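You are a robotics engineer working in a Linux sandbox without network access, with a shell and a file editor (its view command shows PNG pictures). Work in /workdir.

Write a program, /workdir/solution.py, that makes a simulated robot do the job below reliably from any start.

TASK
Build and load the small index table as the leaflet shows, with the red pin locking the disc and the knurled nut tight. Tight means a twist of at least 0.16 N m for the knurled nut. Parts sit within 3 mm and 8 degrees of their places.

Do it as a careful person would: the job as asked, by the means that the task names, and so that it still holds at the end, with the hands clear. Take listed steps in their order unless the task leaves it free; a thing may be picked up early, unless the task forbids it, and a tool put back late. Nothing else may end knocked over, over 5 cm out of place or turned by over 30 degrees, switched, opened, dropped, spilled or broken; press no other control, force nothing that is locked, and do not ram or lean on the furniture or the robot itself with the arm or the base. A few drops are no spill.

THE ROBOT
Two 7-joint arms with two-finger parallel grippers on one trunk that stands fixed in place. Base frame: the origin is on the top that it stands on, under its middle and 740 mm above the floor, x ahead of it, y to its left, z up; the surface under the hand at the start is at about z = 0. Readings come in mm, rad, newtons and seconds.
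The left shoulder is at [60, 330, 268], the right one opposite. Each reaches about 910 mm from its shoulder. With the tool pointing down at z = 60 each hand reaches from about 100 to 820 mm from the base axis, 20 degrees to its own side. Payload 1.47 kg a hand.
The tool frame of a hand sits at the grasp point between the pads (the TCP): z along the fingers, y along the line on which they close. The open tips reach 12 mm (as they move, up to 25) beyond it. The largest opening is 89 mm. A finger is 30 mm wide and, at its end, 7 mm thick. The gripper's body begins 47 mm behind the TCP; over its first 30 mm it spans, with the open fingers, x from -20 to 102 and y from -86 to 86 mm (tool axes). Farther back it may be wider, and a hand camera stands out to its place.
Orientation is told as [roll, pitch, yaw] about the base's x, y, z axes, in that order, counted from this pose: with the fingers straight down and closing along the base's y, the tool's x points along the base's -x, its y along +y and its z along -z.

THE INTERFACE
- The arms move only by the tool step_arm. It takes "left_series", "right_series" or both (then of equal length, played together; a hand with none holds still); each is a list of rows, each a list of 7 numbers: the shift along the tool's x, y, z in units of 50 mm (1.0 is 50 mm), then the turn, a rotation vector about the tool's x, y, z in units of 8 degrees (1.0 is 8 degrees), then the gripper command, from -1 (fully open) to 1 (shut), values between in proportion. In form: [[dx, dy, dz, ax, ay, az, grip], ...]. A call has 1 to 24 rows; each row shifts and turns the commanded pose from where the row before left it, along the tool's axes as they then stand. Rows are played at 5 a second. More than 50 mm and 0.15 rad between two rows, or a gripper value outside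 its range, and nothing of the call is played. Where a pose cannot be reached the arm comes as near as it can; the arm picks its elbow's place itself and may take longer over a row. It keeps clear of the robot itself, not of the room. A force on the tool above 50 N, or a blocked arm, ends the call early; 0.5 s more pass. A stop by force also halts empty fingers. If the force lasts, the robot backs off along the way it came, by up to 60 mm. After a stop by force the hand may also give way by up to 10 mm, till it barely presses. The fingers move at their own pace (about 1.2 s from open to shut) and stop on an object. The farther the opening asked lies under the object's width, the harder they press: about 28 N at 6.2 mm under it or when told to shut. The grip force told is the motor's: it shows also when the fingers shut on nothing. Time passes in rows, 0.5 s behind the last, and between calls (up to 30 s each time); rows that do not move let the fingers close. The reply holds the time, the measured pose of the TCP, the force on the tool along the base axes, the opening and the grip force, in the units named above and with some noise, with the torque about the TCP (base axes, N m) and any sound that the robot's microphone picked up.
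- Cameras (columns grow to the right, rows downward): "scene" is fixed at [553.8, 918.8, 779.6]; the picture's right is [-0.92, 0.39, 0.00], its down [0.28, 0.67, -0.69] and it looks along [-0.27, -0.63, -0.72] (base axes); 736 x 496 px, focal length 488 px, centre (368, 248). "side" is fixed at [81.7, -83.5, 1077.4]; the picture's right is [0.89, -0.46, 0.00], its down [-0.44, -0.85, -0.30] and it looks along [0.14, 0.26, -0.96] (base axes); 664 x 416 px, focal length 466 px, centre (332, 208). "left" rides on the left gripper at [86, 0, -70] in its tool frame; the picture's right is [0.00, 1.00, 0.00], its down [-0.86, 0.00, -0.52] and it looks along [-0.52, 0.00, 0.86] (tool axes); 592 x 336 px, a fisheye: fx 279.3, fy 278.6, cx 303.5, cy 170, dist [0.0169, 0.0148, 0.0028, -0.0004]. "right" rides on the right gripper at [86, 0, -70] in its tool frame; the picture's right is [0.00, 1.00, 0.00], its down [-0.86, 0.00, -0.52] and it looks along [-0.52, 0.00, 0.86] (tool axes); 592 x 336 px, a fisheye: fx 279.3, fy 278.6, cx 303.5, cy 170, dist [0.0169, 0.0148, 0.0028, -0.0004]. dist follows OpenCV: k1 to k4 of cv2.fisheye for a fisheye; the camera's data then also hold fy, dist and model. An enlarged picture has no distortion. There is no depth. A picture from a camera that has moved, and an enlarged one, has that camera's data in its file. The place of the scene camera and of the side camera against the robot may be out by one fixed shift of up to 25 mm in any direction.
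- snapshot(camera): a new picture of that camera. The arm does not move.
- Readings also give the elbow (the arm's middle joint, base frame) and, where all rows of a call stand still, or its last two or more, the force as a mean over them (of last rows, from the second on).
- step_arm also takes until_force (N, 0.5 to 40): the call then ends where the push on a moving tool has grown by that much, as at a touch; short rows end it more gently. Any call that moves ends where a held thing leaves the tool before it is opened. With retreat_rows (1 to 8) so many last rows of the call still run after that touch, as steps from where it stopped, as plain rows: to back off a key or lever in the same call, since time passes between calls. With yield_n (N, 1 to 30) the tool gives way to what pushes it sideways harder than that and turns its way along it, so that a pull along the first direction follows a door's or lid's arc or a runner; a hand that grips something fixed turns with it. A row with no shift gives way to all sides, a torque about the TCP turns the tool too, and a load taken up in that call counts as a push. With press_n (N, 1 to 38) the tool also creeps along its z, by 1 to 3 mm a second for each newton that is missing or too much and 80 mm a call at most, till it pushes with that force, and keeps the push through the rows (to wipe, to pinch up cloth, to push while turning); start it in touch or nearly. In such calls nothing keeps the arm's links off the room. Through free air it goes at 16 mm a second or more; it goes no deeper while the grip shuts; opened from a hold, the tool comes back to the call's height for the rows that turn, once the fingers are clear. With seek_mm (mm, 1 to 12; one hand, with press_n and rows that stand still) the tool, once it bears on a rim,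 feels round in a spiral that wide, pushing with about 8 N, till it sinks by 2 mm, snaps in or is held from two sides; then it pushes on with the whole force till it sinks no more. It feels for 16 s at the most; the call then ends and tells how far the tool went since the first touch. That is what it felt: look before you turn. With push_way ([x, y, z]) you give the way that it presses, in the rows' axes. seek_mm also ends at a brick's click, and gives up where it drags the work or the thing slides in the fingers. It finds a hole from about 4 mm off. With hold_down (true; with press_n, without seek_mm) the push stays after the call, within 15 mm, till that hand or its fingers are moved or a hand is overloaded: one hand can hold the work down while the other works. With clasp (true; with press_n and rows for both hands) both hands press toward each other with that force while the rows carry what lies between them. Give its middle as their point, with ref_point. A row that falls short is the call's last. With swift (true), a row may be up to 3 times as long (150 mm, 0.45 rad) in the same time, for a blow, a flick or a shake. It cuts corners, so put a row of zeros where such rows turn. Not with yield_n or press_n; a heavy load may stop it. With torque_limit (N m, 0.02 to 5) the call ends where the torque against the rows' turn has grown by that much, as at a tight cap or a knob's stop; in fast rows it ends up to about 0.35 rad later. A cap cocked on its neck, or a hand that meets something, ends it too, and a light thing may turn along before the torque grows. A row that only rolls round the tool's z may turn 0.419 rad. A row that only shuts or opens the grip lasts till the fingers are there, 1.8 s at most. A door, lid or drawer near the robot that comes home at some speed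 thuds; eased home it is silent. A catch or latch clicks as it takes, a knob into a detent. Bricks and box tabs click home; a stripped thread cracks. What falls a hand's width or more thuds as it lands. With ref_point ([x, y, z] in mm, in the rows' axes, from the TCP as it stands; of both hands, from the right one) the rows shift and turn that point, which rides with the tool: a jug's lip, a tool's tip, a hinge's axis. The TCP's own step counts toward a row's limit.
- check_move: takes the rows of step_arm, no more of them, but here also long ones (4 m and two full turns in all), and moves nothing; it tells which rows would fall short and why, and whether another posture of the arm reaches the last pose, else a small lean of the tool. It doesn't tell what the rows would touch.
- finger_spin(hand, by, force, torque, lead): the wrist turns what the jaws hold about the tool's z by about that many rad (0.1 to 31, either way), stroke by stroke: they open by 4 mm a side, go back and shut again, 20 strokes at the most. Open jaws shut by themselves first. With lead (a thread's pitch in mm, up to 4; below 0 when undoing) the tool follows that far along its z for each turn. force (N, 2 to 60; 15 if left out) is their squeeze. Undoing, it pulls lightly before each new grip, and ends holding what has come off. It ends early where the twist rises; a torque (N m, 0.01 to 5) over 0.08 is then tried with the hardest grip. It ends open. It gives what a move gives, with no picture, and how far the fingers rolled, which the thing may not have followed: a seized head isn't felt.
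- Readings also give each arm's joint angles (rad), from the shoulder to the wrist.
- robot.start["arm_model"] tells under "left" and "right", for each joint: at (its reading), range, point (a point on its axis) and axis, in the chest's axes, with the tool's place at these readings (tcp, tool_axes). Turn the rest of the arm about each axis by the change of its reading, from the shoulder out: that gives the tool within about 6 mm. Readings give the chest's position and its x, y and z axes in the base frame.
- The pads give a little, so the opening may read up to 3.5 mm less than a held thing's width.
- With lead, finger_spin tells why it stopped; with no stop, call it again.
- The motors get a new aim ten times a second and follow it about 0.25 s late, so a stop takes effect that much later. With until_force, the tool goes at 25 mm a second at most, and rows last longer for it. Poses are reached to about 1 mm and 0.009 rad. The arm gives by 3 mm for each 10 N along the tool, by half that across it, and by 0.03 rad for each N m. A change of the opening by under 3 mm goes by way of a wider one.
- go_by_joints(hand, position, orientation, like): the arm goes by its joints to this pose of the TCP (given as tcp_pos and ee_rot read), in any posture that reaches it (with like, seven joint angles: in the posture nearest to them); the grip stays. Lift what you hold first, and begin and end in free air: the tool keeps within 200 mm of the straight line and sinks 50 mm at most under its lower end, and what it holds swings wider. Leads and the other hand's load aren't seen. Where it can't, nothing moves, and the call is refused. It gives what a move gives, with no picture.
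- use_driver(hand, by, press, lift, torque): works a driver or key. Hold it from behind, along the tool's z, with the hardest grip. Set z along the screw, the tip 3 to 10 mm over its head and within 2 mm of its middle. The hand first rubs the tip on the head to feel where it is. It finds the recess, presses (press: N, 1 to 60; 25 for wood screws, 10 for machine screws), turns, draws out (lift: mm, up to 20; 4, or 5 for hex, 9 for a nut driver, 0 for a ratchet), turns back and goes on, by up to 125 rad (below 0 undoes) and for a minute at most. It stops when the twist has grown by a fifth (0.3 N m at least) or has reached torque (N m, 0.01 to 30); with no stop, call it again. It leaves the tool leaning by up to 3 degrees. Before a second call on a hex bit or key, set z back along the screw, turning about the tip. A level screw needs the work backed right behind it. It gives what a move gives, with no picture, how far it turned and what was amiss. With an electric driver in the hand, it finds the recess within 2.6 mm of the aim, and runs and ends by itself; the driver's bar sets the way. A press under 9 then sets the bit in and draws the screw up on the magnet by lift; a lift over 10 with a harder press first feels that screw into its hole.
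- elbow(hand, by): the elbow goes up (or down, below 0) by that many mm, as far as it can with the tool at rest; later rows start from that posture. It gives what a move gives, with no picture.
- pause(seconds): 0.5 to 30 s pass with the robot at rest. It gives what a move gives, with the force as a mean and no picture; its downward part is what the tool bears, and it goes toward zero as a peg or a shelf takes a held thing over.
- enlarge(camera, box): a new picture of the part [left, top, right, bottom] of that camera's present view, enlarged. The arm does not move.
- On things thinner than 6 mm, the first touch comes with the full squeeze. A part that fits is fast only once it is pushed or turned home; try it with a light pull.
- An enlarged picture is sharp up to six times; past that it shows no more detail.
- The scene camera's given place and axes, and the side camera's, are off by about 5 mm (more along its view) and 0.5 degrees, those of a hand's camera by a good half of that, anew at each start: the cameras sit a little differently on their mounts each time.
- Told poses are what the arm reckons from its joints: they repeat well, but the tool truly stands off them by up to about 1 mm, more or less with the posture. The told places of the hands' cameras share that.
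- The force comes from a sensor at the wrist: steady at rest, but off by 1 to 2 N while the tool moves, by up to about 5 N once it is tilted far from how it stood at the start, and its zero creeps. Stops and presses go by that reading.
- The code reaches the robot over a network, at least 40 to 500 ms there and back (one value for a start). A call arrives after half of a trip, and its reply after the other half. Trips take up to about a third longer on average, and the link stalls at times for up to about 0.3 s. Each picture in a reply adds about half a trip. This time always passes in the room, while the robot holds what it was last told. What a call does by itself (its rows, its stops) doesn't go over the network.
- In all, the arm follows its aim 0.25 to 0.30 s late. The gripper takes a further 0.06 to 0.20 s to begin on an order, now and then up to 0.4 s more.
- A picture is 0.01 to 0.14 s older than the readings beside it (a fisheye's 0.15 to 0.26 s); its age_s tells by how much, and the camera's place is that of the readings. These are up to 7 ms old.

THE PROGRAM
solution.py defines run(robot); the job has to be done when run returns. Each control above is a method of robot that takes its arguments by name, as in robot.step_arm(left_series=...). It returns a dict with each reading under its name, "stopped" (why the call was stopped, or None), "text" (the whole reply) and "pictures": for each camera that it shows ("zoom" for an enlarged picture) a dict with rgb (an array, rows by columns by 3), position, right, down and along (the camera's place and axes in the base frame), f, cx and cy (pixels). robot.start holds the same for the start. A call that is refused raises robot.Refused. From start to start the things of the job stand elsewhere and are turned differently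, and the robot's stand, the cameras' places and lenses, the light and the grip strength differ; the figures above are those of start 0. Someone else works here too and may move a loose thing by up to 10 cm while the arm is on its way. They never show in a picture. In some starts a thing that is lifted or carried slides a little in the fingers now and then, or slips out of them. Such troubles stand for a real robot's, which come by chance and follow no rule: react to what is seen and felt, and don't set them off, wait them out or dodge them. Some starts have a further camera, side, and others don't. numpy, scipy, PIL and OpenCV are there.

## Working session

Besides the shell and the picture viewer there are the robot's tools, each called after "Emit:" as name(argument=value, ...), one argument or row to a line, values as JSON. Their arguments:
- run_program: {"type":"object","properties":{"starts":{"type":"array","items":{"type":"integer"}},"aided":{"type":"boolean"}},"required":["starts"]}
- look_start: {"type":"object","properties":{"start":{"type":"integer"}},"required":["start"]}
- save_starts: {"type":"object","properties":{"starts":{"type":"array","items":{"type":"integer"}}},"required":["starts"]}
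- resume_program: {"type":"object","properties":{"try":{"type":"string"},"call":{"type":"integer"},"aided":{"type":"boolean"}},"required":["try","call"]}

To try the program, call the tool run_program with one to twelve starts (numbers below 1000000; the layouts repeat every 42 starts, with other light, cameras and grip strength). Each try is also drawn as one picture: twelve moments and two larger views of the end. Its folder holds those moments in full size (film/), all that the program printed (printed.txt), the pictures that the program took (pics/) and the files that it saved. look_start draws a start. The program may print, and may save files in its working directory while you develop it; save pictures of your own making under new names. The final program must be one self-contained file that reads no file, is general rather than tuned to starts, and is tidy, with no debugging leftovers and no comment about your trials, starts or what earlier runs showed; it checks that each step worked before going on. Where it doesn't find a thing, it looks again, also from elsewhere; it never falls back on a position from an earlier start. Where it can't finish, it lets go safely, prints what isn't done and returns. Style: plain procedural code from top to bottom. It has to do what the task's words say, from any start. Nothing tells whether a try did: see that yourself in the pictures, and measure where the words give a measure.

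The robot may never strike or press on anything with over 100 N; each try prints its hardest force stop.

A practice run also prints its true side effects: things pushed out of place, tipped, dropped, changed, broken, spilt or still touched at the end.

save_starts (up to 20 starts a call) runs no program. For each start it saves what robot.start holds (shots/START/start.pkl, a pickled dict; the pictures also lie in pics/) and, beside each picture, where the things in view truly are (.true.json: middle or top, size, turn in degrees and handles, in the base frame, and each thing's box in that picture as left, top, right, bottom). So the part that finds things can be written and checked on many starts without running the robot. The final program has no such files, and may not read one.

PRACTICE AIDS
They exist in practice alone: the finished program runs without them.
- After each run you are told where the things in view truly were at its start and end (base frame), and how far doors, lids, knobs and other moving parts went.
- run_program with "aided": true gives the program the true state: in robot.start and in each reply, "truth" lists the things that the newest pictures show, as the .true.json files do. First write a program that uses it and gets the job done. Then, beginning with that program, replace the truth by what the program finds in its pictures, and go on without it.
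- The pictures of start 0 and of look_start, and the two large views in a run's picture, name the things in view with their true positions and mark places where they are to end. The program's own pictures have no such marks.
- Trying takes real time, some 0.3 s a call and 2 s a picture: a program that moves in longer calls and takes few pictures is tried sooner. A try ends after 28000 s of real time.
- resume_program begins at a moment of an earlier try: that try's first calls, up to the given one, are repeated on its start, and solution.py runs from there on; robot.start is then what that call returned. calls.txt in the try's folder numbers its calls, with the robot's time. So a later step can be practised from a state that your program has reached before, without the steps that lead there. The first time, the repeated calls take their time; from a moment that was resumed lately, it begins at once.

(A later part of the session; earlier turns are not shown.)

```bash
cd /workdir && sed -n 470,1010p core.py
```

```text
    red, blue, light = np.moveaxis(tint - bench, 2, 0)
    plain = (red > 0.12) & (red < 0.42) & (blue > -0.04) & (blue < 0.32)
    return dict(bench=(red < 0.12) & (red > -0.3) & (abs(blue) < 0.13) & (light > -0.75) & (light < 0.6),
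                white=plain & (light > -0.1), grey=plain & (light > -0.65),
                dark=(red > 0.05) & (red < 0.42) & (abs(blue - 0.1) < 0.25) & (light < -0.15),
                yellow=(red > 0.3) & (red < 0.85) & (blue < -0.35), blue=(blue > 0.35) & (red < 0.15), red=red > 0.85)


def edge_maps(view):
    """Where the picture has edges, one map for each of eight directions."""
    dx, dy = (cv2.Sobel(view.image, cv2.CV_32F, *order, scale=0.125) for order in ((1, 0), (0, 1)))
    xx, yy, xy = (dx * dx).sum(2), (dy * dy).sum(2), (dx * dy).sum(2)
    angle, slope = 0.5 * np.arctan2(2 * xy, xx - yy), np.sqrt(xx + yy)
    rows, columns = np.indices(slope.shape, np.float32)
    for side in (-1, 1):
        beside = cv2.remap(np.sqrt(xx + yy), columns + side * np.cos(angle), rows + side * np.sin(angle),
                           cv2.INTER_LINEAR)
        slope = slope * (slope >= beside)
    strength = np.clip((slope - 1) / 4, 0, 1)
    maps = [strength * np.clip(np.cos(2 * (angle - k * np.pi / 8)) * 2.5 - 1.2, 0, 1) for k in range(8)]
    return np.array([cv2.GaussianBlur(cv2.dilate(m.astype(np.float32), np.ones((3, 3))), (0, 0), 0.7) for m in maps])


def likely_places(view, maps, seeds, kind, rests, period, spot, floors=None):
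    """Slides the model's edges over the seed pixels; gives the poses that match, the best first."""
    found = []
    floors = np.zeros(seeds.shape, int) if floors is None else floors
    patches = ndimage.label(seeds, np.ones((3, 3)))[0][::2, ::2]
    rows, columns = np.nonzero(patches)
    groups = (patches[rows, columns] * 100 + rows // 50 * 10 + columns // 50) * 1000 + floors[2 * rows, 2 * columns]
    size = maps.shape[1:]
    for group, rest in itertools.product(np.unique(groups), rests):
        pixels = 2 * np.column_stack([columns, rows])[groups == group]
        if len(pixels) < 4:
            continue
        floor, mark = group % 1000, carry(rest, spot)
        anchor = unproject(view, pixels.mean(0)[None], floor + mark[2])[0]
        for yaw in np.arange(0, max(period, 1), 6 if RADIUS[kind] > 40 else 10):
            place = level(anchor[0], anchor[1], floor, yaw) @ shifted(rest, -mark[0], -mark[1])
            _, edge, normals = shown_edges(view, kind, place)
            way = np.round(np.arctan2(normals[:, 1], normals[:, 0]) * 8 / np.pi).astype(int) % 8
            at = np.round(edge - pixels.mean(0)).astype(int) @ [1, size[1]] + way * size[0] * size[1]
            scores = maps.take((pixels @ [1, size[1]])[:, None] + at, mode="clip").mean(1)
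            if scores.max() > 0.3:
                there = unproject(view, pixels[None, scores.argmax()], floor + mark[2])[0]
                found.append((scores.max(), shifted(place, *(there - anchor))))
    return [place for _, place in sorted(found, key=lambda entry: -entry[0])]


def by_spot(kind, places, spots, each):
    """Sorts poses into a few lists, one for each spot, keeping their order."""
    heaps = []
    for place in places:
        heap = next((h for h in heaps if np.linalg.norm((middle(kind, h[0]) - middle(kind, place))[:2]) < 9), None)
        if heap is None and len(heaps) < spots:
            heaps.append([place])
        elif heap is not None and len(heap) < each:
            heap.append(place)
    return heaps


def rim_pixels(view, kind, place, gap):
    """Pixels just outside the model's silhouette."""
    corners = cv2.convexHull(project(view, carry(place, HULL[kind])).astype(np.float32))[:, 0]
    lengths = np.r_[0, np.cumsum(np.linalg.norm(np.roll(corners, -1, 0) - corners, axis=1))]
    along = np.linspace(0, lengths[-1], 40, endpoint=False)
    rim = np.column_stack([np.interp(along, lengths[:-1], corners[:, k], period=lengths[-1]) for k in (0, 1)])
    outward = rim - corners.mean(0)
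    return rim + outward / np.linalg.norm(outward, axis=1, keepdims=True) * gap


def on_bench(view, kind, place, spans, screens=()):
    """Fits a thing that can only slide and turn on the bench."""
    return fit(view, kind, place, [8, 8, 0.01, 0.01, 0.01, 8], screens, spans, pose(middle(kind, place)))


def detect(view, kinds):
    """The things of these kinds that lie in the view, as (score, kind, pose)."""
    masks, maps = colour_masks(view), edge_maps(view)
    pixel = view.camera[2, 3] / view.focal
    inland = ndimage.distance_transform_edt(~masks["bench"]) * pixel
    spans = np.array([3, 2.2, 1.6, 1.2, 1.0]) * pixel
    found = []
    for model, rest, period, marks in RESTS:
        kind = {"socket": "base", "wheel": "disc"}.get(model, model)
        if kind not in kinds:
            continue
        colour, spot = marks[0]
        seeds = masks[colour] & (inland < (55 if model == "socket" else RADIUS[model] + 5))
        for (place,) in by_spot(model, likely_places(view, maps, seeds, model, [rest], period, spot), 8, 1):
            place, score = on_bench(view, model, place, spans)
            if score < 0.5 or not sample(masks[colour], project(view, carry(place, [spot])))[0]:
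                continue
            near = np.array(list(itertools.product((-1, 0, 1), repeat=2))) * 1.5 / pixel
            wrong = sum(not sample(masks[c], project(view, carry(place, [p])) + near).any() for c, p in marks)
            if kind != model:
                offset, yaws = (SOCKET, range(0, 360, 90)) if kind == "base" else ((0, 0), range(0, 90, 6))
                turned = [place @ level(0, 0, 0, yaw) @ level(-offset[0], -offset[1]) for yaw in yaws]
                place, score = max((on_bench(view, kind, t, np.r_[6, 5, 4, spans]) for t in turned),
                                   key=lambda result: result[1])
            rim = rim_pixels(view, kind, place, 4 / pixel)
            inside = in_frame(view, rim)
            if inside.mean() > (0.3 if kind != model else 0.8):
                free = sample(masks["bench"] | masks["yellow"], rim[inside]).mean()
                score *= min(1, 0.45 + 0.65 * free) * (0.8 + 0.2 * inside.mean()) * 0.8 ** wrong
                found.append((score, kind, place))
    return [entry for entry in found if entry[0] > 0.5]


def best_guesses(found, spare=0):
    """Keeps, of several readings of one thing, the best, and of each kind as many as there are and some to spare."""
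    kept = []
    for score, kind, place in sorted(found, key=lambda entry: (entry[1] not in ("base", "disc"), -entry[0])):
        here = middle(kind, place)[:2]
        clear = all(np.linalg.norm(here - middle(k, p)[:2]) > 0.55 * (RADIUS[kind] + RADIUS[k]) for _, k, p in kept)
        if clear and sum(k == kind for _, k, _ in kept) < COUNT[kind] + spare:
            kept.append((score, kind, place))
    return sorted(kept, key=lambda entry: -entry[0])


def known_share(view, kind, place, others):
    """How many of the model's edges in this pose lie on edges of other things."""
    points, pixels, normals = shown_edges(view, kind, place)
    known, scale = np.zeros(len(points), bool), apart(view.camera, place) / view.focal
    for other in [t for t in others if apart(t.place, place) < RADIUS[t.kind] + 100]:
        _, theirs, across = shown_edges(view, other.kind, other.place)
        gap = (pixels[:, None] - theirs) * scale
        known |= ((abs((gap * across).sum(2)) < 2) & (np.linalg.norm(gap, axis=2) < 5) & (abs(normals @ across.T) > 0.9)).any(1)
    return known.mean()


def any_way_up(view, kind, guesses, screens, spans=(3.5, 2.5, 1.8, 1.2, 0.8, 0.6, 0.5), also=()):
    """Fits freely from each guess; gives the poses and scores, first those that explain most of the picture."""
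    def merit(place, score):
        return (score - 0.65) * np.sqrt(sum(len(shown_edges(v, kind, place, s)[0]) for v, s in [(view, screens), *also]))

    fits = [fit(view, kind, g, [6, 6, 4, 8, 8, 8], screens, spans, pose(middle(kind, g)), also) for g in guesses]
    return sorted(fits, key=lambda result: -merit(*result))


def trust(view, kind, place, score, screens, others, tinted):
    """A fit's score, less what speaks against it: other things hide it or explain its edges, or its colour is missing."""
    known = known_share(view, kind, place, others)
    shown = len(shown_edges(view, kind, place, screens)[0]) / len(shown_edges(view, kind, place)[0])
    colour = sample(tinted, project(view, carry(place, HULL[kind]))).mean()
    doubts = np.array([known - 0.55, 0.5 - shown, (0.1 if kind == "sensor" else 0.3) - colour])
    return 1 - (1 - score) / (1 - np.clip(known - 0.2, 0, 0.6)) - np.maximum(doubts, 0).sum()


def disc_poses(view, wheel, screens):
    """The turns of the disc about its own axis that best suit the picture, once its rim and hub are found."""
    for _ in range(2):
        wheel = any_way_up(view, "wheel", [wheel], screens, (8, 6, 4, 3, 2, 1.5))[0][0]
    spins = [wheel @ level(0, 0, 0, yaw) for yaw in range(0, 90, 5)]
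    return [place for place, _ in any_way_up(view, "disc", spins, screens, (4, 3, 2, 1.5, 1.2))[:3]]


def detect_fallen(view, kind, others, strangers):
    """Spots where a part may lie in any attitude, also on other things, each with the likely poses there."""
    kind = "wheel" if kind == "disc" else kind
    pixel, fingers = view.camera[2, 3] / view.focal, [finger_screen(view.tool, FULL_OPEN)]
    floors = relief(view, [([s for s in SHAPES[t.kind] if s.half.min() >= 12], t.place) for t in others])
    pixels = np.indices(floors.shape)[::-1].reshape(2, -1).T
    foreign = sum(sample(strangers, unproject(view, pixels, z)[:, :2] - MAP_CORNER) > 0 for z in (0, 25, 50, 75))
    free = ((floors > 0) | (foreign == 0).reshape(floors.shape)) & ~silhouettes(view, fingers + [(POLES, np.eye(4))])
    tinted = ndimage.binary_opening(colour_masks(view)[COLOUR[kind]] & free, iterations=2)
    seeds = grown(tinted.astype(np.uint8), int((16 if kind == "sensor" else 7) / pixel))
    places = likely_places(view, edge_maps(view), seeds, kind, attitudes(kind), 360, MIDDLE[kind], floors)
    spots = []
    for guesses in by_spot(kind, places, 16, 12):
        screens = fingers + [(SHAPES[t.kind], t.place) for t in others if apart(t.place, guesses[0]) < RADIUS[t.kind] + 50]
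        fits = any_way_up(view, kind, guesses, screens, np.array([5, 3.5, 2.5, 1.8, 1.2, 1.0]) * pixel)
        place, score = fits[0]
        score = trust(view, kind, place, score, screens, others, tinted)
        if score > 0.55:
            spots.append((score, disc_poses(view, place, screens) if kind == "wheel" else [p for p, _ in fits[:8]]))
    return [guesses for _, guesses in sorted(spots, key=lambda spot: -spot[0])[:4]]

# ------------------------------------------------------------------ the room round the gripper

MAP_CORNER, MAP_SIZE = np.array([-140.0, -800.0]), (1900, 1000)
MARGINS = (-2, 1, 3, 6, 12)
TRUNK = [rod(108, 0, 60), rod(90, 0, 100), box(200, 58, 0, 126, -27), rod(128, 0, 14, 60, 330), rod(128, 0, 14, 60, -330)]
POLES = [rod(96, 0, 330, 60, 330), rod(96, 0, 330, 60, -330), rod(44, 0, 500, -5)]
STATURE = 65


def gripper_shapes(opening):
    """The gripper as groups of solids in the tool's frame: fingers, palm, camera, wrist."""
    tip, groups = finger_reach(opening), [[], [], [], []]
    for side in (-1, 1):
        for group, thickness, near, far in ((0, 7, 0, 6), (0, 14.5, 6, 44), (1, 32, 44, 60)):
            groups[group].append(box(30, thickness, tip - far, tip - near, 0, side * (opening + thickness) / 2, ""))
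    groups[1] += [box(36, max(opening + 84, 144), -100, min(tip - 60, -47), edges=""),
                  box(50, 90, -77, -46.5, 4.5, edges=""), box(20, 90, -77, -60, 35, edges=""), box(104, 104, -150, -77, edges="")]
    groups[2].append(box(43, 44, -110, -68, 91.5, edges=""))
    groups[3].append(rod(96, -290, -150, edges=""))
    return groups


@functools.lru_cache(maxsize=None)
def gripper_points(opening):
    return [hull_points(shapes, spacing) for shapes, spacing in zip(gripper_shapes(opening), (6, 11, 9, 20))]


def finger_screen(tool, opening):
    groups = gripper_shapes(opening)
    return groups[0] + groups[1][:2], tool


def raise_to(heights, cells, top):
    """Raises the map to this height within the outline of the cells."""
    corners = cv2.convexHull(np.round(cells).astype(np.int32))
    np.maximum(heights, cv2.fillConvexPoly(np.zeros_like(heights), corners, int(round(top))), out=heights)


def stamp(heights, shapes, place):
    for s in [s for s in shapes if s.solid]:
        points = carry(place, hull_points([s], 3.0 if s.half[0] < 30 else 12.0))
        raise_to(heights, points[:, :2] - MAP_CORNER, points[:, 2].max())


def grown(image, radius):
    brush = cv2.getStructuringElement(cv2.MORPH_ELLIPSE, (2 * abs(radius) + 1,) * 2)
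    return cv2.dilate(image, brush) if radius > 0 else cv2.erode(image, brush)


def relief(view, bodies):
    """For each pixel, the height of the top of the highest solid that covers it."""
    heights = np.zeros(view.image.shape[:2], np.int16)
    for shapes, place in bodies:
        for s in [s for s in shapes if s.solid]:
            points = carry(place, hull_points([s], max(6.0, s.half[0] / 4)))
            if carry(inverse(view.camera), points)[:, 2].min() > 15:
                raise_to(heights, project(view, points), points[:, 2].max())
    return heights


def silhouettes(view, bodies):
    return grown(relief(view, bodies), 6) > 0


def tape_cells(yellow):
    """The band of cells that the line of yellow tape runs in."""
    rows, columns = np.indices(yellow.shape)
    lines = [np.round(rows + slope * columns).astype(int) + 100 for slope in np.linspace(-0.12, 0.12, 25)]
    counts = [ndimage.uniform_filter1d(np.bincount(line[yellow], minlength=1) * 1.0, 7) for line in lines]
    best = int(np.argmax([count.max() for count in counts]))
    return (abs(lines[best] - counts[best].argmax()) < 8) & (counts[best].max() > 100)


def map_strangers(views, things):
    """A height map of what stands on the bench besides the parts: other work, leaflets, the wall."""
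    rows, columns = np.indices((MAP_SIZE[0] // 2, MAP_SIZE[1] // 2))
    cells = np.column_stack([2 * columns.ravel() + MAP_CORNER[0], 2 * rows.ravel() + MAP_CORNER[1], 0 * rows.ravel()])
    bench, yellow, excused, covered = (np.zeros(rows.shape, bool) for _ in range(4))
    for view in views:
        masks, pixels = colour_masks(view), project(view, cells).reshape(*rows.shape, 2)
        shown = in_frame(view, pixels) & ~sample(silhouettes(view, [finger_screen(view.tool, FULL_OPEN)]), pixels)
        known = silhouettes(view, [(SHAPES[t.kind], t.place) for t in things] + [(TRUNK + POLES, np.eye(4))])
        for total, mask in ((bench, masks["bench"]), (yellow, masks["yellow"]), (excused, known)):
            total |= shown & sample(mask, pixels)
        covered |= shown
    bench |= tape_cells(yellow) & ndimage.binary_dilation(yellow, iterations=2)
    strange = ndimage.binary_opening(covered & ~bench & ~excused, iterations=2)
    heights = np.where(ndimage.binary_fill_holes(strange), STATURE, 0)
    bare = np.where(ndimage.binary_opening(bench, iterations=3), columns, 0)
    wall = np.percentile(bare.max(1)[bare.max(1) > 300], 75)
    foot = np.where(columns < wall - 30, bare, 0).max(1)
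    foot = ndimage.minimum_filter1d(np.where((foot > 260) & (foot < wall - 45), foot, wall), 5)[:, None]
    heights = np.where(columns > foot, np.minimum(14 + 3.7 * (columns - foot), 300), heights)
    heights[columns > wall] = 600
    heights = grown(cv2.resize(heights.astype(np.int16), MAP_SIZE[::-1], interpolation=cv2.INTER_NEAREST), 2)
    stamp(heights, TRUNK, np.eye(4))
    return heights


def clear_strangers(job, point, radius):
    """Takes a part off the map of strangers, where it stands if the first survey did not know it."""
    patches = ndimage.label(job.strangers == STATURE)[0]
    own = patches == sample(patches, point[:2] - MAP_CORNER)
    if own.sum() < np.pi * (radius + 10) ** 2:
        job.strangers[own] = 0


def map_room(job, without=None):
    """Renews the height maps, one for each margin that the gripper may keep."""
    heights = job.strangers.copy()
    for thing in [t for t in job.things if t is not without]:
        stamp(heights, SHAPES[thing.kind], thing.place)
    job.heights = np.dstack([grown(heights, margin) for margin in MARGINS])


def heights_under(job, points):
    return sample(job.heights, points[:, :2] - MAP_CORNER)


def wrist_place(hand, tool):
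    """Where the arm's wrist joint stands for this pose of the tool."""
    flange = tool[:3, 3] - 247 * tool[:3, 2]
    outward = np.cross(tool[:3, 2], turn(z=heading(flange - SHOULDER[hand]))[:, 1])
    return flange - 76 * outward / max(np.linalg.norm(outward), 1e-6)


BALL = 55 * np.array([v for v in itertools.product((-1, 0, 1), repeat=3) if any(v)]) / 1.4


def crowding(job, hand, tool, opening):
    """A cost for how near the gripper comes to other things; infinite where it would touch."""
    groups = [carry(tool, points) for points in gripper_points(opening)] + [wrist_place(hand, tool) + BALL]
    cost = 0.0
    for points, room, prices in zip(groups, (0, 0.5, 1, 1, 1), [(20, 4, 1.5, 0.4)] + [(25, 6, 3, 1)] * 4):
        hit = (points[:, 2:] - room * np.array(MARGINS) + 0.6 < heights_under(job, points)).any(0)
        cost += np.inf if hit[0] else max([0] + [price for price, near in zip(prices, hit[1:]) if near])
    points = np.vstack(groups[:4])
    gap = min(np.linalg.norm(points[:, :2] - s.middle, axis=1).min() - s.half[0] for s in POLES)
    return cost + (np.inf if gap < 0 else max(0.0, 30 - gap) / 10)


def headroom(job, hand, tool, opening, load=None):
    """How much higher the tool has to be for the gripper and its load to pass over everything."""
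    points = np.vstack(gripper_points(opening) + ([] if load is None else [load]))
    points = np.vstack([carry(tool, points), wrist_place(hand, tool) + BALL])
    return max(0.0, float((heights_under(job, points)[:, -1] + 22 - points[:, 2]).max()))


# ------------------------------------------------------------------ moving

def told_pose(reply, hand):
    axes = Rotation.from_euler("xyz", reply[hand + "_ee_rot"]).as_matrix() @ DOWN
    return pose(reply[hand + "_tcp_pos"], axes)


def note(job, hand, reply):
    """Keeps the commanded pose in step with the arm; tells whether it got where it was sent."""
    job.reply = reply
    told, aim = told_pose(reply, hand), job.aim[hand]
    arrived = not reply["stopped"] and apart(told, aim) < 4 and angle_between(told, aim) < 2
    job.aim[hand] = blend(aim, told, 0.4) if arrived else told
    return arrived


def blend(a, b, share):
    step = Rotation.from_matrix(a[:3, :3].T @ b[:3, :3]).as_rotvec(degrees=True)
    return pose(a[:3, 3] + share * (b[:3, 3] - a[:3, 3]), a[:3, :3] @ turn(*step * share))


def rows_through(start, poses, grip, step=40.0, swing=7.5):
    """Rows for step_arm through these poses, and the pose that each row ends in."""
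    rows, ends = [], [start]
    for goal in poses:
        begin = ends[-1]
        count = int(max(apart(begin, goal) / step, angle_between(begin, goal) / swing)) + 1
        for k in range(1, count + 1):
            ends.append(blend(begin, goal, k / count))
            change = inverse(ends[-2]) @ ends[-1]
            spin = Rotation.from_matrix(change[:3, :3]).as_rotvec(degrees=True)
            rows.append([float(v) for v in (*change[:3, 3] / 50, *spin / 8, grip)])
    return rows, ends[1:]


def move(job, hand, poses, step=40.0, **guard):
    """Moves through the poses and comes to rest; False where the arm stopped or fell short."""
    rows, ends = rows_through(job.aim[hand], list(poses) + [poses[-1]] * 2, job.grip[hand], step)
    for first in range(0, len(rows), 24):
        reply = job.robot.step_arm(**{hand + "_series": rows[first:first + 24]}, **guard)
        job.aim[hand] = ends[first:first + 24][-1]
        if first + 24 < len(rows) and not reply["stopped"] and apart(told_pose(reply, hand), job.aim[hand]) < 4:
            continue
        if not note(job, hand, reply):
            return False
    return True


def stand(job, hand, rows=2, **options):
    """Plays rows that stand still, for the fingers to move or the tool to press."""
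    job.reply = job.robot.step_arm(**{hand + "_series": [[0.0] * 6 + [job.grip[hand]]] * rows}, **options)
    if options:
        job.aim[hand] = told_pose(job.reply, hand)
    return job.reply


def set_fingers(job, hand, opening):
    job.opening[hand], job.grip[hand] = opening, grip_command(opening)
    return stand(job, hand)[hand + "_width"]


def open_wide(job, hand):
    """Has the fingers open fully during the next move."""
    job.opening[hand], job.grip[hand] = FULL_OPEN, -1.0


def park_pose(hand):
    return from_polar(hand, [380, 75 * SIDE[hand], 330, 180, 0, 0])


def park_by_joints(job, hand):
    """Brings an arm that stands in free air to its side, in its natural posture."""
    goal = park_pose(hand)
    angles = Rotation.from_matrix(goal[:3, :3] @ DOWN).as_euler("xyz")
    try:
        job.reply = job.robot.go_by_joints(hand=hand, position=goal[:3, 3].tolist(), orientation=angles.tolist(),
                                           like=PARK_JOINTS)
        job.aim[hand] = told_pose(job.reply, hand)
    except job.robot.Refused:
        travel(job, hand, goal)


def roomy(values, most=700):
    """The same pose in polar terms, at a radius where the arm has room to turn the tool."""
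    flange = 247 * np.sin(np.radians(values[5])) * np.cos(np.radians(values[3]))
    return np.r_[max(min(values[0], most, 700 - flange), 260, 270 - flange), values[1:]]


def sweep(hand, start, goal):
    """Poses from start to goal round the shoulder. The tool stands all but upright while the wrist turns."""
    a, b = polar(hand, start), polar(hand, goal)
    stations = [a, b]
    if abs(a[3] - b[3]) > 15 or abs(a[1] - b[1]) > 15 or abs(a[5] - b[5]) > 8:
        most = 420 if abs(a[1] - b[1]) > 15 else 700
        ends = [roomy(np.r_[end[:5], np.clip(end[5], -25, 25)], most) for end in (a, b)]
        swing = np.linspace(*ends, int(abs(a[3] - b[3]) / 45) + 2)
        stations[1:1] = [roomy(values) for values in (a, *swing, b)]
    poses = [start]
    for u, v in zip(stations, stations[1:]):
        d = v - u
        length = np.linalg.norm([d[0], np.radians(d[1]) * max(u[0], v[0]), d[2]])
        count = int(np.ceil(max(length / 28, np.hypot(d[1] + d[3], d[5]) / 7, abs(d[4]) / 7) - 1e-6))
        poses += [from_polar(hand, u + d * k / count) for k in range(1, count + 1)]
    return poses


def from_other_arm(hand, points):
    """The level way from the other arm's column to each of the points."""
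    return np.asarray(points)[..., :2] - SHOULDER[hand][:2] * [1, -1]


def make_room(job, hand):
    """Draws an arm that has fallen short away from the column that may hem it in."""
    tool = job.aim[hand]
    for away, limit in ((from_other_arm(hand, tool[:3, 3]), 280), ((wrist_place(hand, tool) - SHOULDER[hand])[:2], 170)):
        if np.linalg.norm(away) < limit:
            move(job, hand, [shifted(tool, *60 * away / np.linalg.norm(away), 15)], 10, until_force=10)
            return


def travel(job, hand, goal, load=None):
    """Goes to the goal, or to as far above it as is safe, passing over whatever stands in the way."""
    poses = sweep(hand, job.aim[hand], goal)
    floor = np.array([p[2, 3] + headroom(job, hand, p, job.opening[hand], load) for p in poses])
    index = np.arange(len(poses))
    heights = (ndimage.maximum_filter1d(floor, 3) - 25 * abs(index[:, None] - index)).max(1)
    path = [shifted(p, z=min(h, 450) - p[2, 3]) for p, h in zip([*poses, goal], [*heights, floor[-1]])]
    if move(job, hand, path, 40 if load is None else 30):
        return True
    if not job.reply["stopped"] and alike(job.aim[hand], path[-1], 15, 5) and move(job, hand, path[-1:]):
        return True
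    make_room(job, hand)
    return False


def is_parked(job, hand):
    return apart(job.aim[hand], park_pose(hand)) < 60


def use(job, hand):
    """Gets the other arm out of this one's way."""
    other = HANDS[1 - HANDS.index(hand)]
    if not is_parked(job, other) and not park(job, other):
        raise RuntimeError(f"the {other} arm cannot get out of the way")
    job.hand = hand


def park(job, hand, load=None):
    for lowest in (250, 250, 250, 180):
        if not travel(job, hand, park_pose(hand), load):
            move(job, hand, [shifted(job.aim[hand], z=max(0, 270 - job.aim[hand][2, 3]))], 10, until_force=10)
        if job.aim[hand][2, 3] > lowest:
            park_by_joints(job, hand)
        if is_parked(job, hand):
            return True
    return False


def reach_cost(hand, tool):
    """A cost for how near the arm is to the ends of its reach and of its wrist's turn."""
    if abs(tool[2, 1]) > 0.35:
        return np.inf
    _, bearing, _, wrist, _, tilt = polar(hand, tool)
    span, wrist = np.linalg.norm(wrist_place(hand, tool) - SHOULDER[hand]), min(wrist, 360 - wrist)
    other = np.linalg.norm(from_other_arm(hand, carry(tool, [(0, 0, -90), (0, 0, -250)])), axis=1).min()
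    if not 105 < span < 643 or wrist < 14 or abs(bearing) > 150 or abs(tilt) > 81 or other < 225:
        return np.inf
    straight_wrist = min(-tilt * np.cos(np.radians(wrist)) - 30, 28 - abs(tilt) * np.sin(np.radians(wrist)))
    shortfalls = np.array([290 - other, span - 560, 190 - span, 135 - span, 60 - wrist, straight_wrist])
    return float((np.maximum(shortfalls, 0) / [12, 40, 25, 5, 25, 1.2]).sum())


def reachable(job, hand, tool, opening, above=60):
    """Asks the robot whether the arm can come to this pose from above."""
    use(job, hand)
    start = job.aim[hand]
    poses = sweep(hand, shifted(start, z=max(0, 120 - start[2, 3])), shifted(tool, z=above))
    poses = [poses[k] for k in np.unique(np.linspace(0, len(poses) - 1, 22).round().astype(int))]
    rows, _ = rows_through(start, poses + [tool], grip_command(opening), 1e6, 1e6)
    try:
        return "every row is in reach" in job.robot.check_move(**{hand + "_series": rows})["text"]
    except job.robot.Refused:
        return False


def photo(job, hand, box):
    """An enlarged picture from a hand camera, with the tool's pose at that moment."""
    picture = job.robot.enlarge(camera=hand, box=[int(v) for v in box])["pictures"]["zoom"]
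    u, _, v = np.linalg.svd(np.column_stack([picture["right"], picture["down"], picture["along"]]))
    told = pose(picture["position"], u @ v)
    return SimpleNamespace(
        hand=hand, tool=told @ inverse(MOUNT), camera=told @ inverse(MOUNT) @ job.mount[hand],
        image=cv2.GaussianBlur(np.asarray(picture["rgb"], np.float32), (0, 0), 0.8),
        focal=float(picture["f"]), centre=np.array([picture["cx"], picture["cy"]]) - 0.5)


def photo_of(job, hand, points, margin):
    """An enlarged picture that holds these points with a margin round each."""
    rays = carry(inverse(job.aim[hand] @ job.mount[hand]), points)
    distance = np.linalg.norm(rays, axis=1)
    across = np.maximum(np.hypot(rays[:, 0], rays[:, 1]), 1e-6)
    pixels = rays[:, :2] * (280 * np.arctan2(across, rays[:, 2]) / across)[:, None] + [303.5, 170]
    room = 280 * np.arctan(margin / distance)[:, None]
    low, high = (pixels - room).min(0), (pixels + room).max(0)
    size = int(np.clip((high - low).max(), 100, 300))
    corner = np.clip((low + high - size) / 2, 0, [592 - size, 336 - size]).astype(int)
    return photo(job, hand, [*corner, *corner + size])


# ------------------------------------------------------------------ looking round

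def overhead(point, height, yaw, tilt=20):
    """The tool's pose that has its camera this high over the point."""
    axes = tool_axes(yaw, tilt)
    return pose(np.array([point[0], point[1], height]) - axes @ MOUNT[:3, 3], axes)
```

```bash
cd /workdir && cat dr.sh lg.sh ov2.py; grep -n "piece" runs/025_start131/log.txt | cut -c1-220 | tail -70
```

```text
#!/bin/bash
# dr.sh RUN : digest of the troubles
for d in /workdir/runs/$1*; do echo "# $(basename $d)"; awk '/== /{if($4!=k){k=$4;on=0};h=$0} /INJ|slipped|FAIL|NONE|SHORT|REFUSED|Error/{on=1} on&&/INJ|slipped|FAIL|NONE|SHORT|REFUSED|Error|Fitted|size_up|plan |is_seated/{print} /END/{print}' $d/log.txt | grep -v -e 'FAIL insert' -e 'slipped' | sed -E -e 's/^\[([0-9]+) [0-9]+s\]/\1/' -e 's/ +/ /g' -e 's/\[ /[/g' -e 's/\.([] ])/\1/g' -e 's/ held=\[[^]]*\]//' -e 's/ c=[0-9.]+//g' -e 's/relay=False //' -e 's/=True//' -e 's/PRINT //' -e 's/INJECTED drop/DROP/' -e 's/ base \[.*//' -e 's/(pick|drop) \[[-0-9]+ [-0-9]+ [-0-9]+ ([-0-9]+)\]/\2/g' -e 's/(find_closely|is_seated) (v[0-9]+) [a-z]+ ([0-9.]+) \[.*\] \[.*/\1 \2 \3/' -e 's/ to \[.*\] lean/ to lean/'| awk -v a=${A:-0} '$1>=a' | head -${N:-40}; done
#!/bin/bash
# lg.sh run [from-step] : short log
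f=$(ls -d /workdir/runs/$1*|head -1)/log.txt
awk -v s="${2:--1}" -v e="${3:-99}" '/== /{k=$4} (k==""&&s<0)||(k!=""&&k>=s&&k<=e)' $f | grep -v -e 'check:' -e '^left_' -e '^right_' -e 'stop: stopped in row.*as much as' | sed -e "s/'push_way.*\]}//" -e 's/stopped in row [0-9]* ([a-z]* hand)//' -e 's/; the commanded pose is now the measured one//' -e 's/  */ /g' -e 's/\[ /[/g' -e 's/ \]/]/g' | cut -c1-${W:-170}
import sys,cv2,numpy as np,glob
# ov2.py cols size run:n run:n ...
c=int(sys.argv[1]);s=int(sys.argv[2]);I=[]
for a in sys.argv[3:]:
    if ':' in a: r,a=a.split(':');d=glob.glob('/workdir/runs/'+r+'*')[0]
    I.append(cv2.resize(cv2.imread(f'{d}/v{int(a):03d}.jpg'),(s,s),interpolation=cv2.INTER_AREA))
while len(I)%c:I.append(I[0]*0)
cv2.imwrite('/workdir/pics/ov.png',np.vstack([np.hstack(I[i:i+c]) for i in range(0,len(I),c)]))
1:[23 41s] stock nest(350,297) piece(206,105) piece(121,523) spacer(497,868) nest(90,127) nest(36,434) block(389,852) bearing(398,557) piece(332,119) nest(199,240) nut(55,654) sensor(282,293) bush(132,889) disc(346,698) 
7:[51 123s] stock nest(348,298) block(388,853) spacer(496,870) piece(117,526) piece(203,105) cover(180,826) bearing(396,559) piece(330,119) nest(32,436) nest(86,129) sensor(279,294) nest(197,241) nut(51,654) disc(345,700
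194:[372 886s] == 12 test piece 1
195:[374 886s]  plan piece [117. 526.  11.]  left relay=False w=12 pick [210.  74. 178. -12.] c=0.1 drop [224.  25. 239. -12.] c=0.0 price=1.7 held=[ 2.7 37.7]
196:[377 892s]   take v053 piece 0.97 [-1.42  1.14 -0.12] [0.   0.   0.04]
208:[397 927s]   is_seated v057 piece 0.99 [ 1.02 -0.14  1.5 ] [ 0.75 -0.87  2.31]
209:[397 927s] PRINT Fitted: test piece 1
210:[397 927s] == 13 test piece 2
211:[400 927s]  plan piece [117. 205.  11.]  left relay=False w=16 pick [146. -64. 198. -22.] c=1.9 drop [304.  30. 235. -22.] c=0.0 price=5.4 held=[ 5.9 39.4]
212:[404 936s]   take v058 piece 1.00 [-0.64  0.43 -0.06] [ 0.   -0.    2.29]
224:[425 976s]   is_seated v062 piece 0.86 [0.47 1.45 1.27] [ 0.09 -0.13  1.83]
225:[425 976s] PRINT Fitted: test piece 2
226:[425 976s] == 14 test piece 3
227:[429 983s]  plan piece [330. 119.  11.]  left relay=False w=16 pick [343. -38. 217.   0.] c=0.0 drop [293.  44. 131.   0.] c=0.0 price=0.0 held=[-0. 35.]
228:[433 992s]   take v063 piece 1.00 [-0.84  0.97 -0.14] [ 0.  -0.   0.5]
240:[454 1027s]   is_seated v067 piece 1.00 [0.57 0.36 2.16] [ 0.18 -0.7  -0.16]
241:[454 1027s] PRINT Fitted: test piece 3
242:[454 1027s] == 15 test piece 4
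243:[456 1027s]  plan piece [203. 105.  11.]  left relay=False w=12 pick [264. -56. 113.   0.] c=1.5 drop [209.  47. 128.  -0.] c=1.5 price=4.3 held=[ 8.  34.9]
244:[459 1034s]   take v068 piece 0.99 [-0.56  0.38  0.01] [ 0.   -0.    0.25]
256:[480 1078s]   is_seated v072 piece 1.00 [0.96 1.92 0.75] [ 0.4   1.1  -0.86]
257:[480 1078s] PRINT Fitted: test piece 4
```

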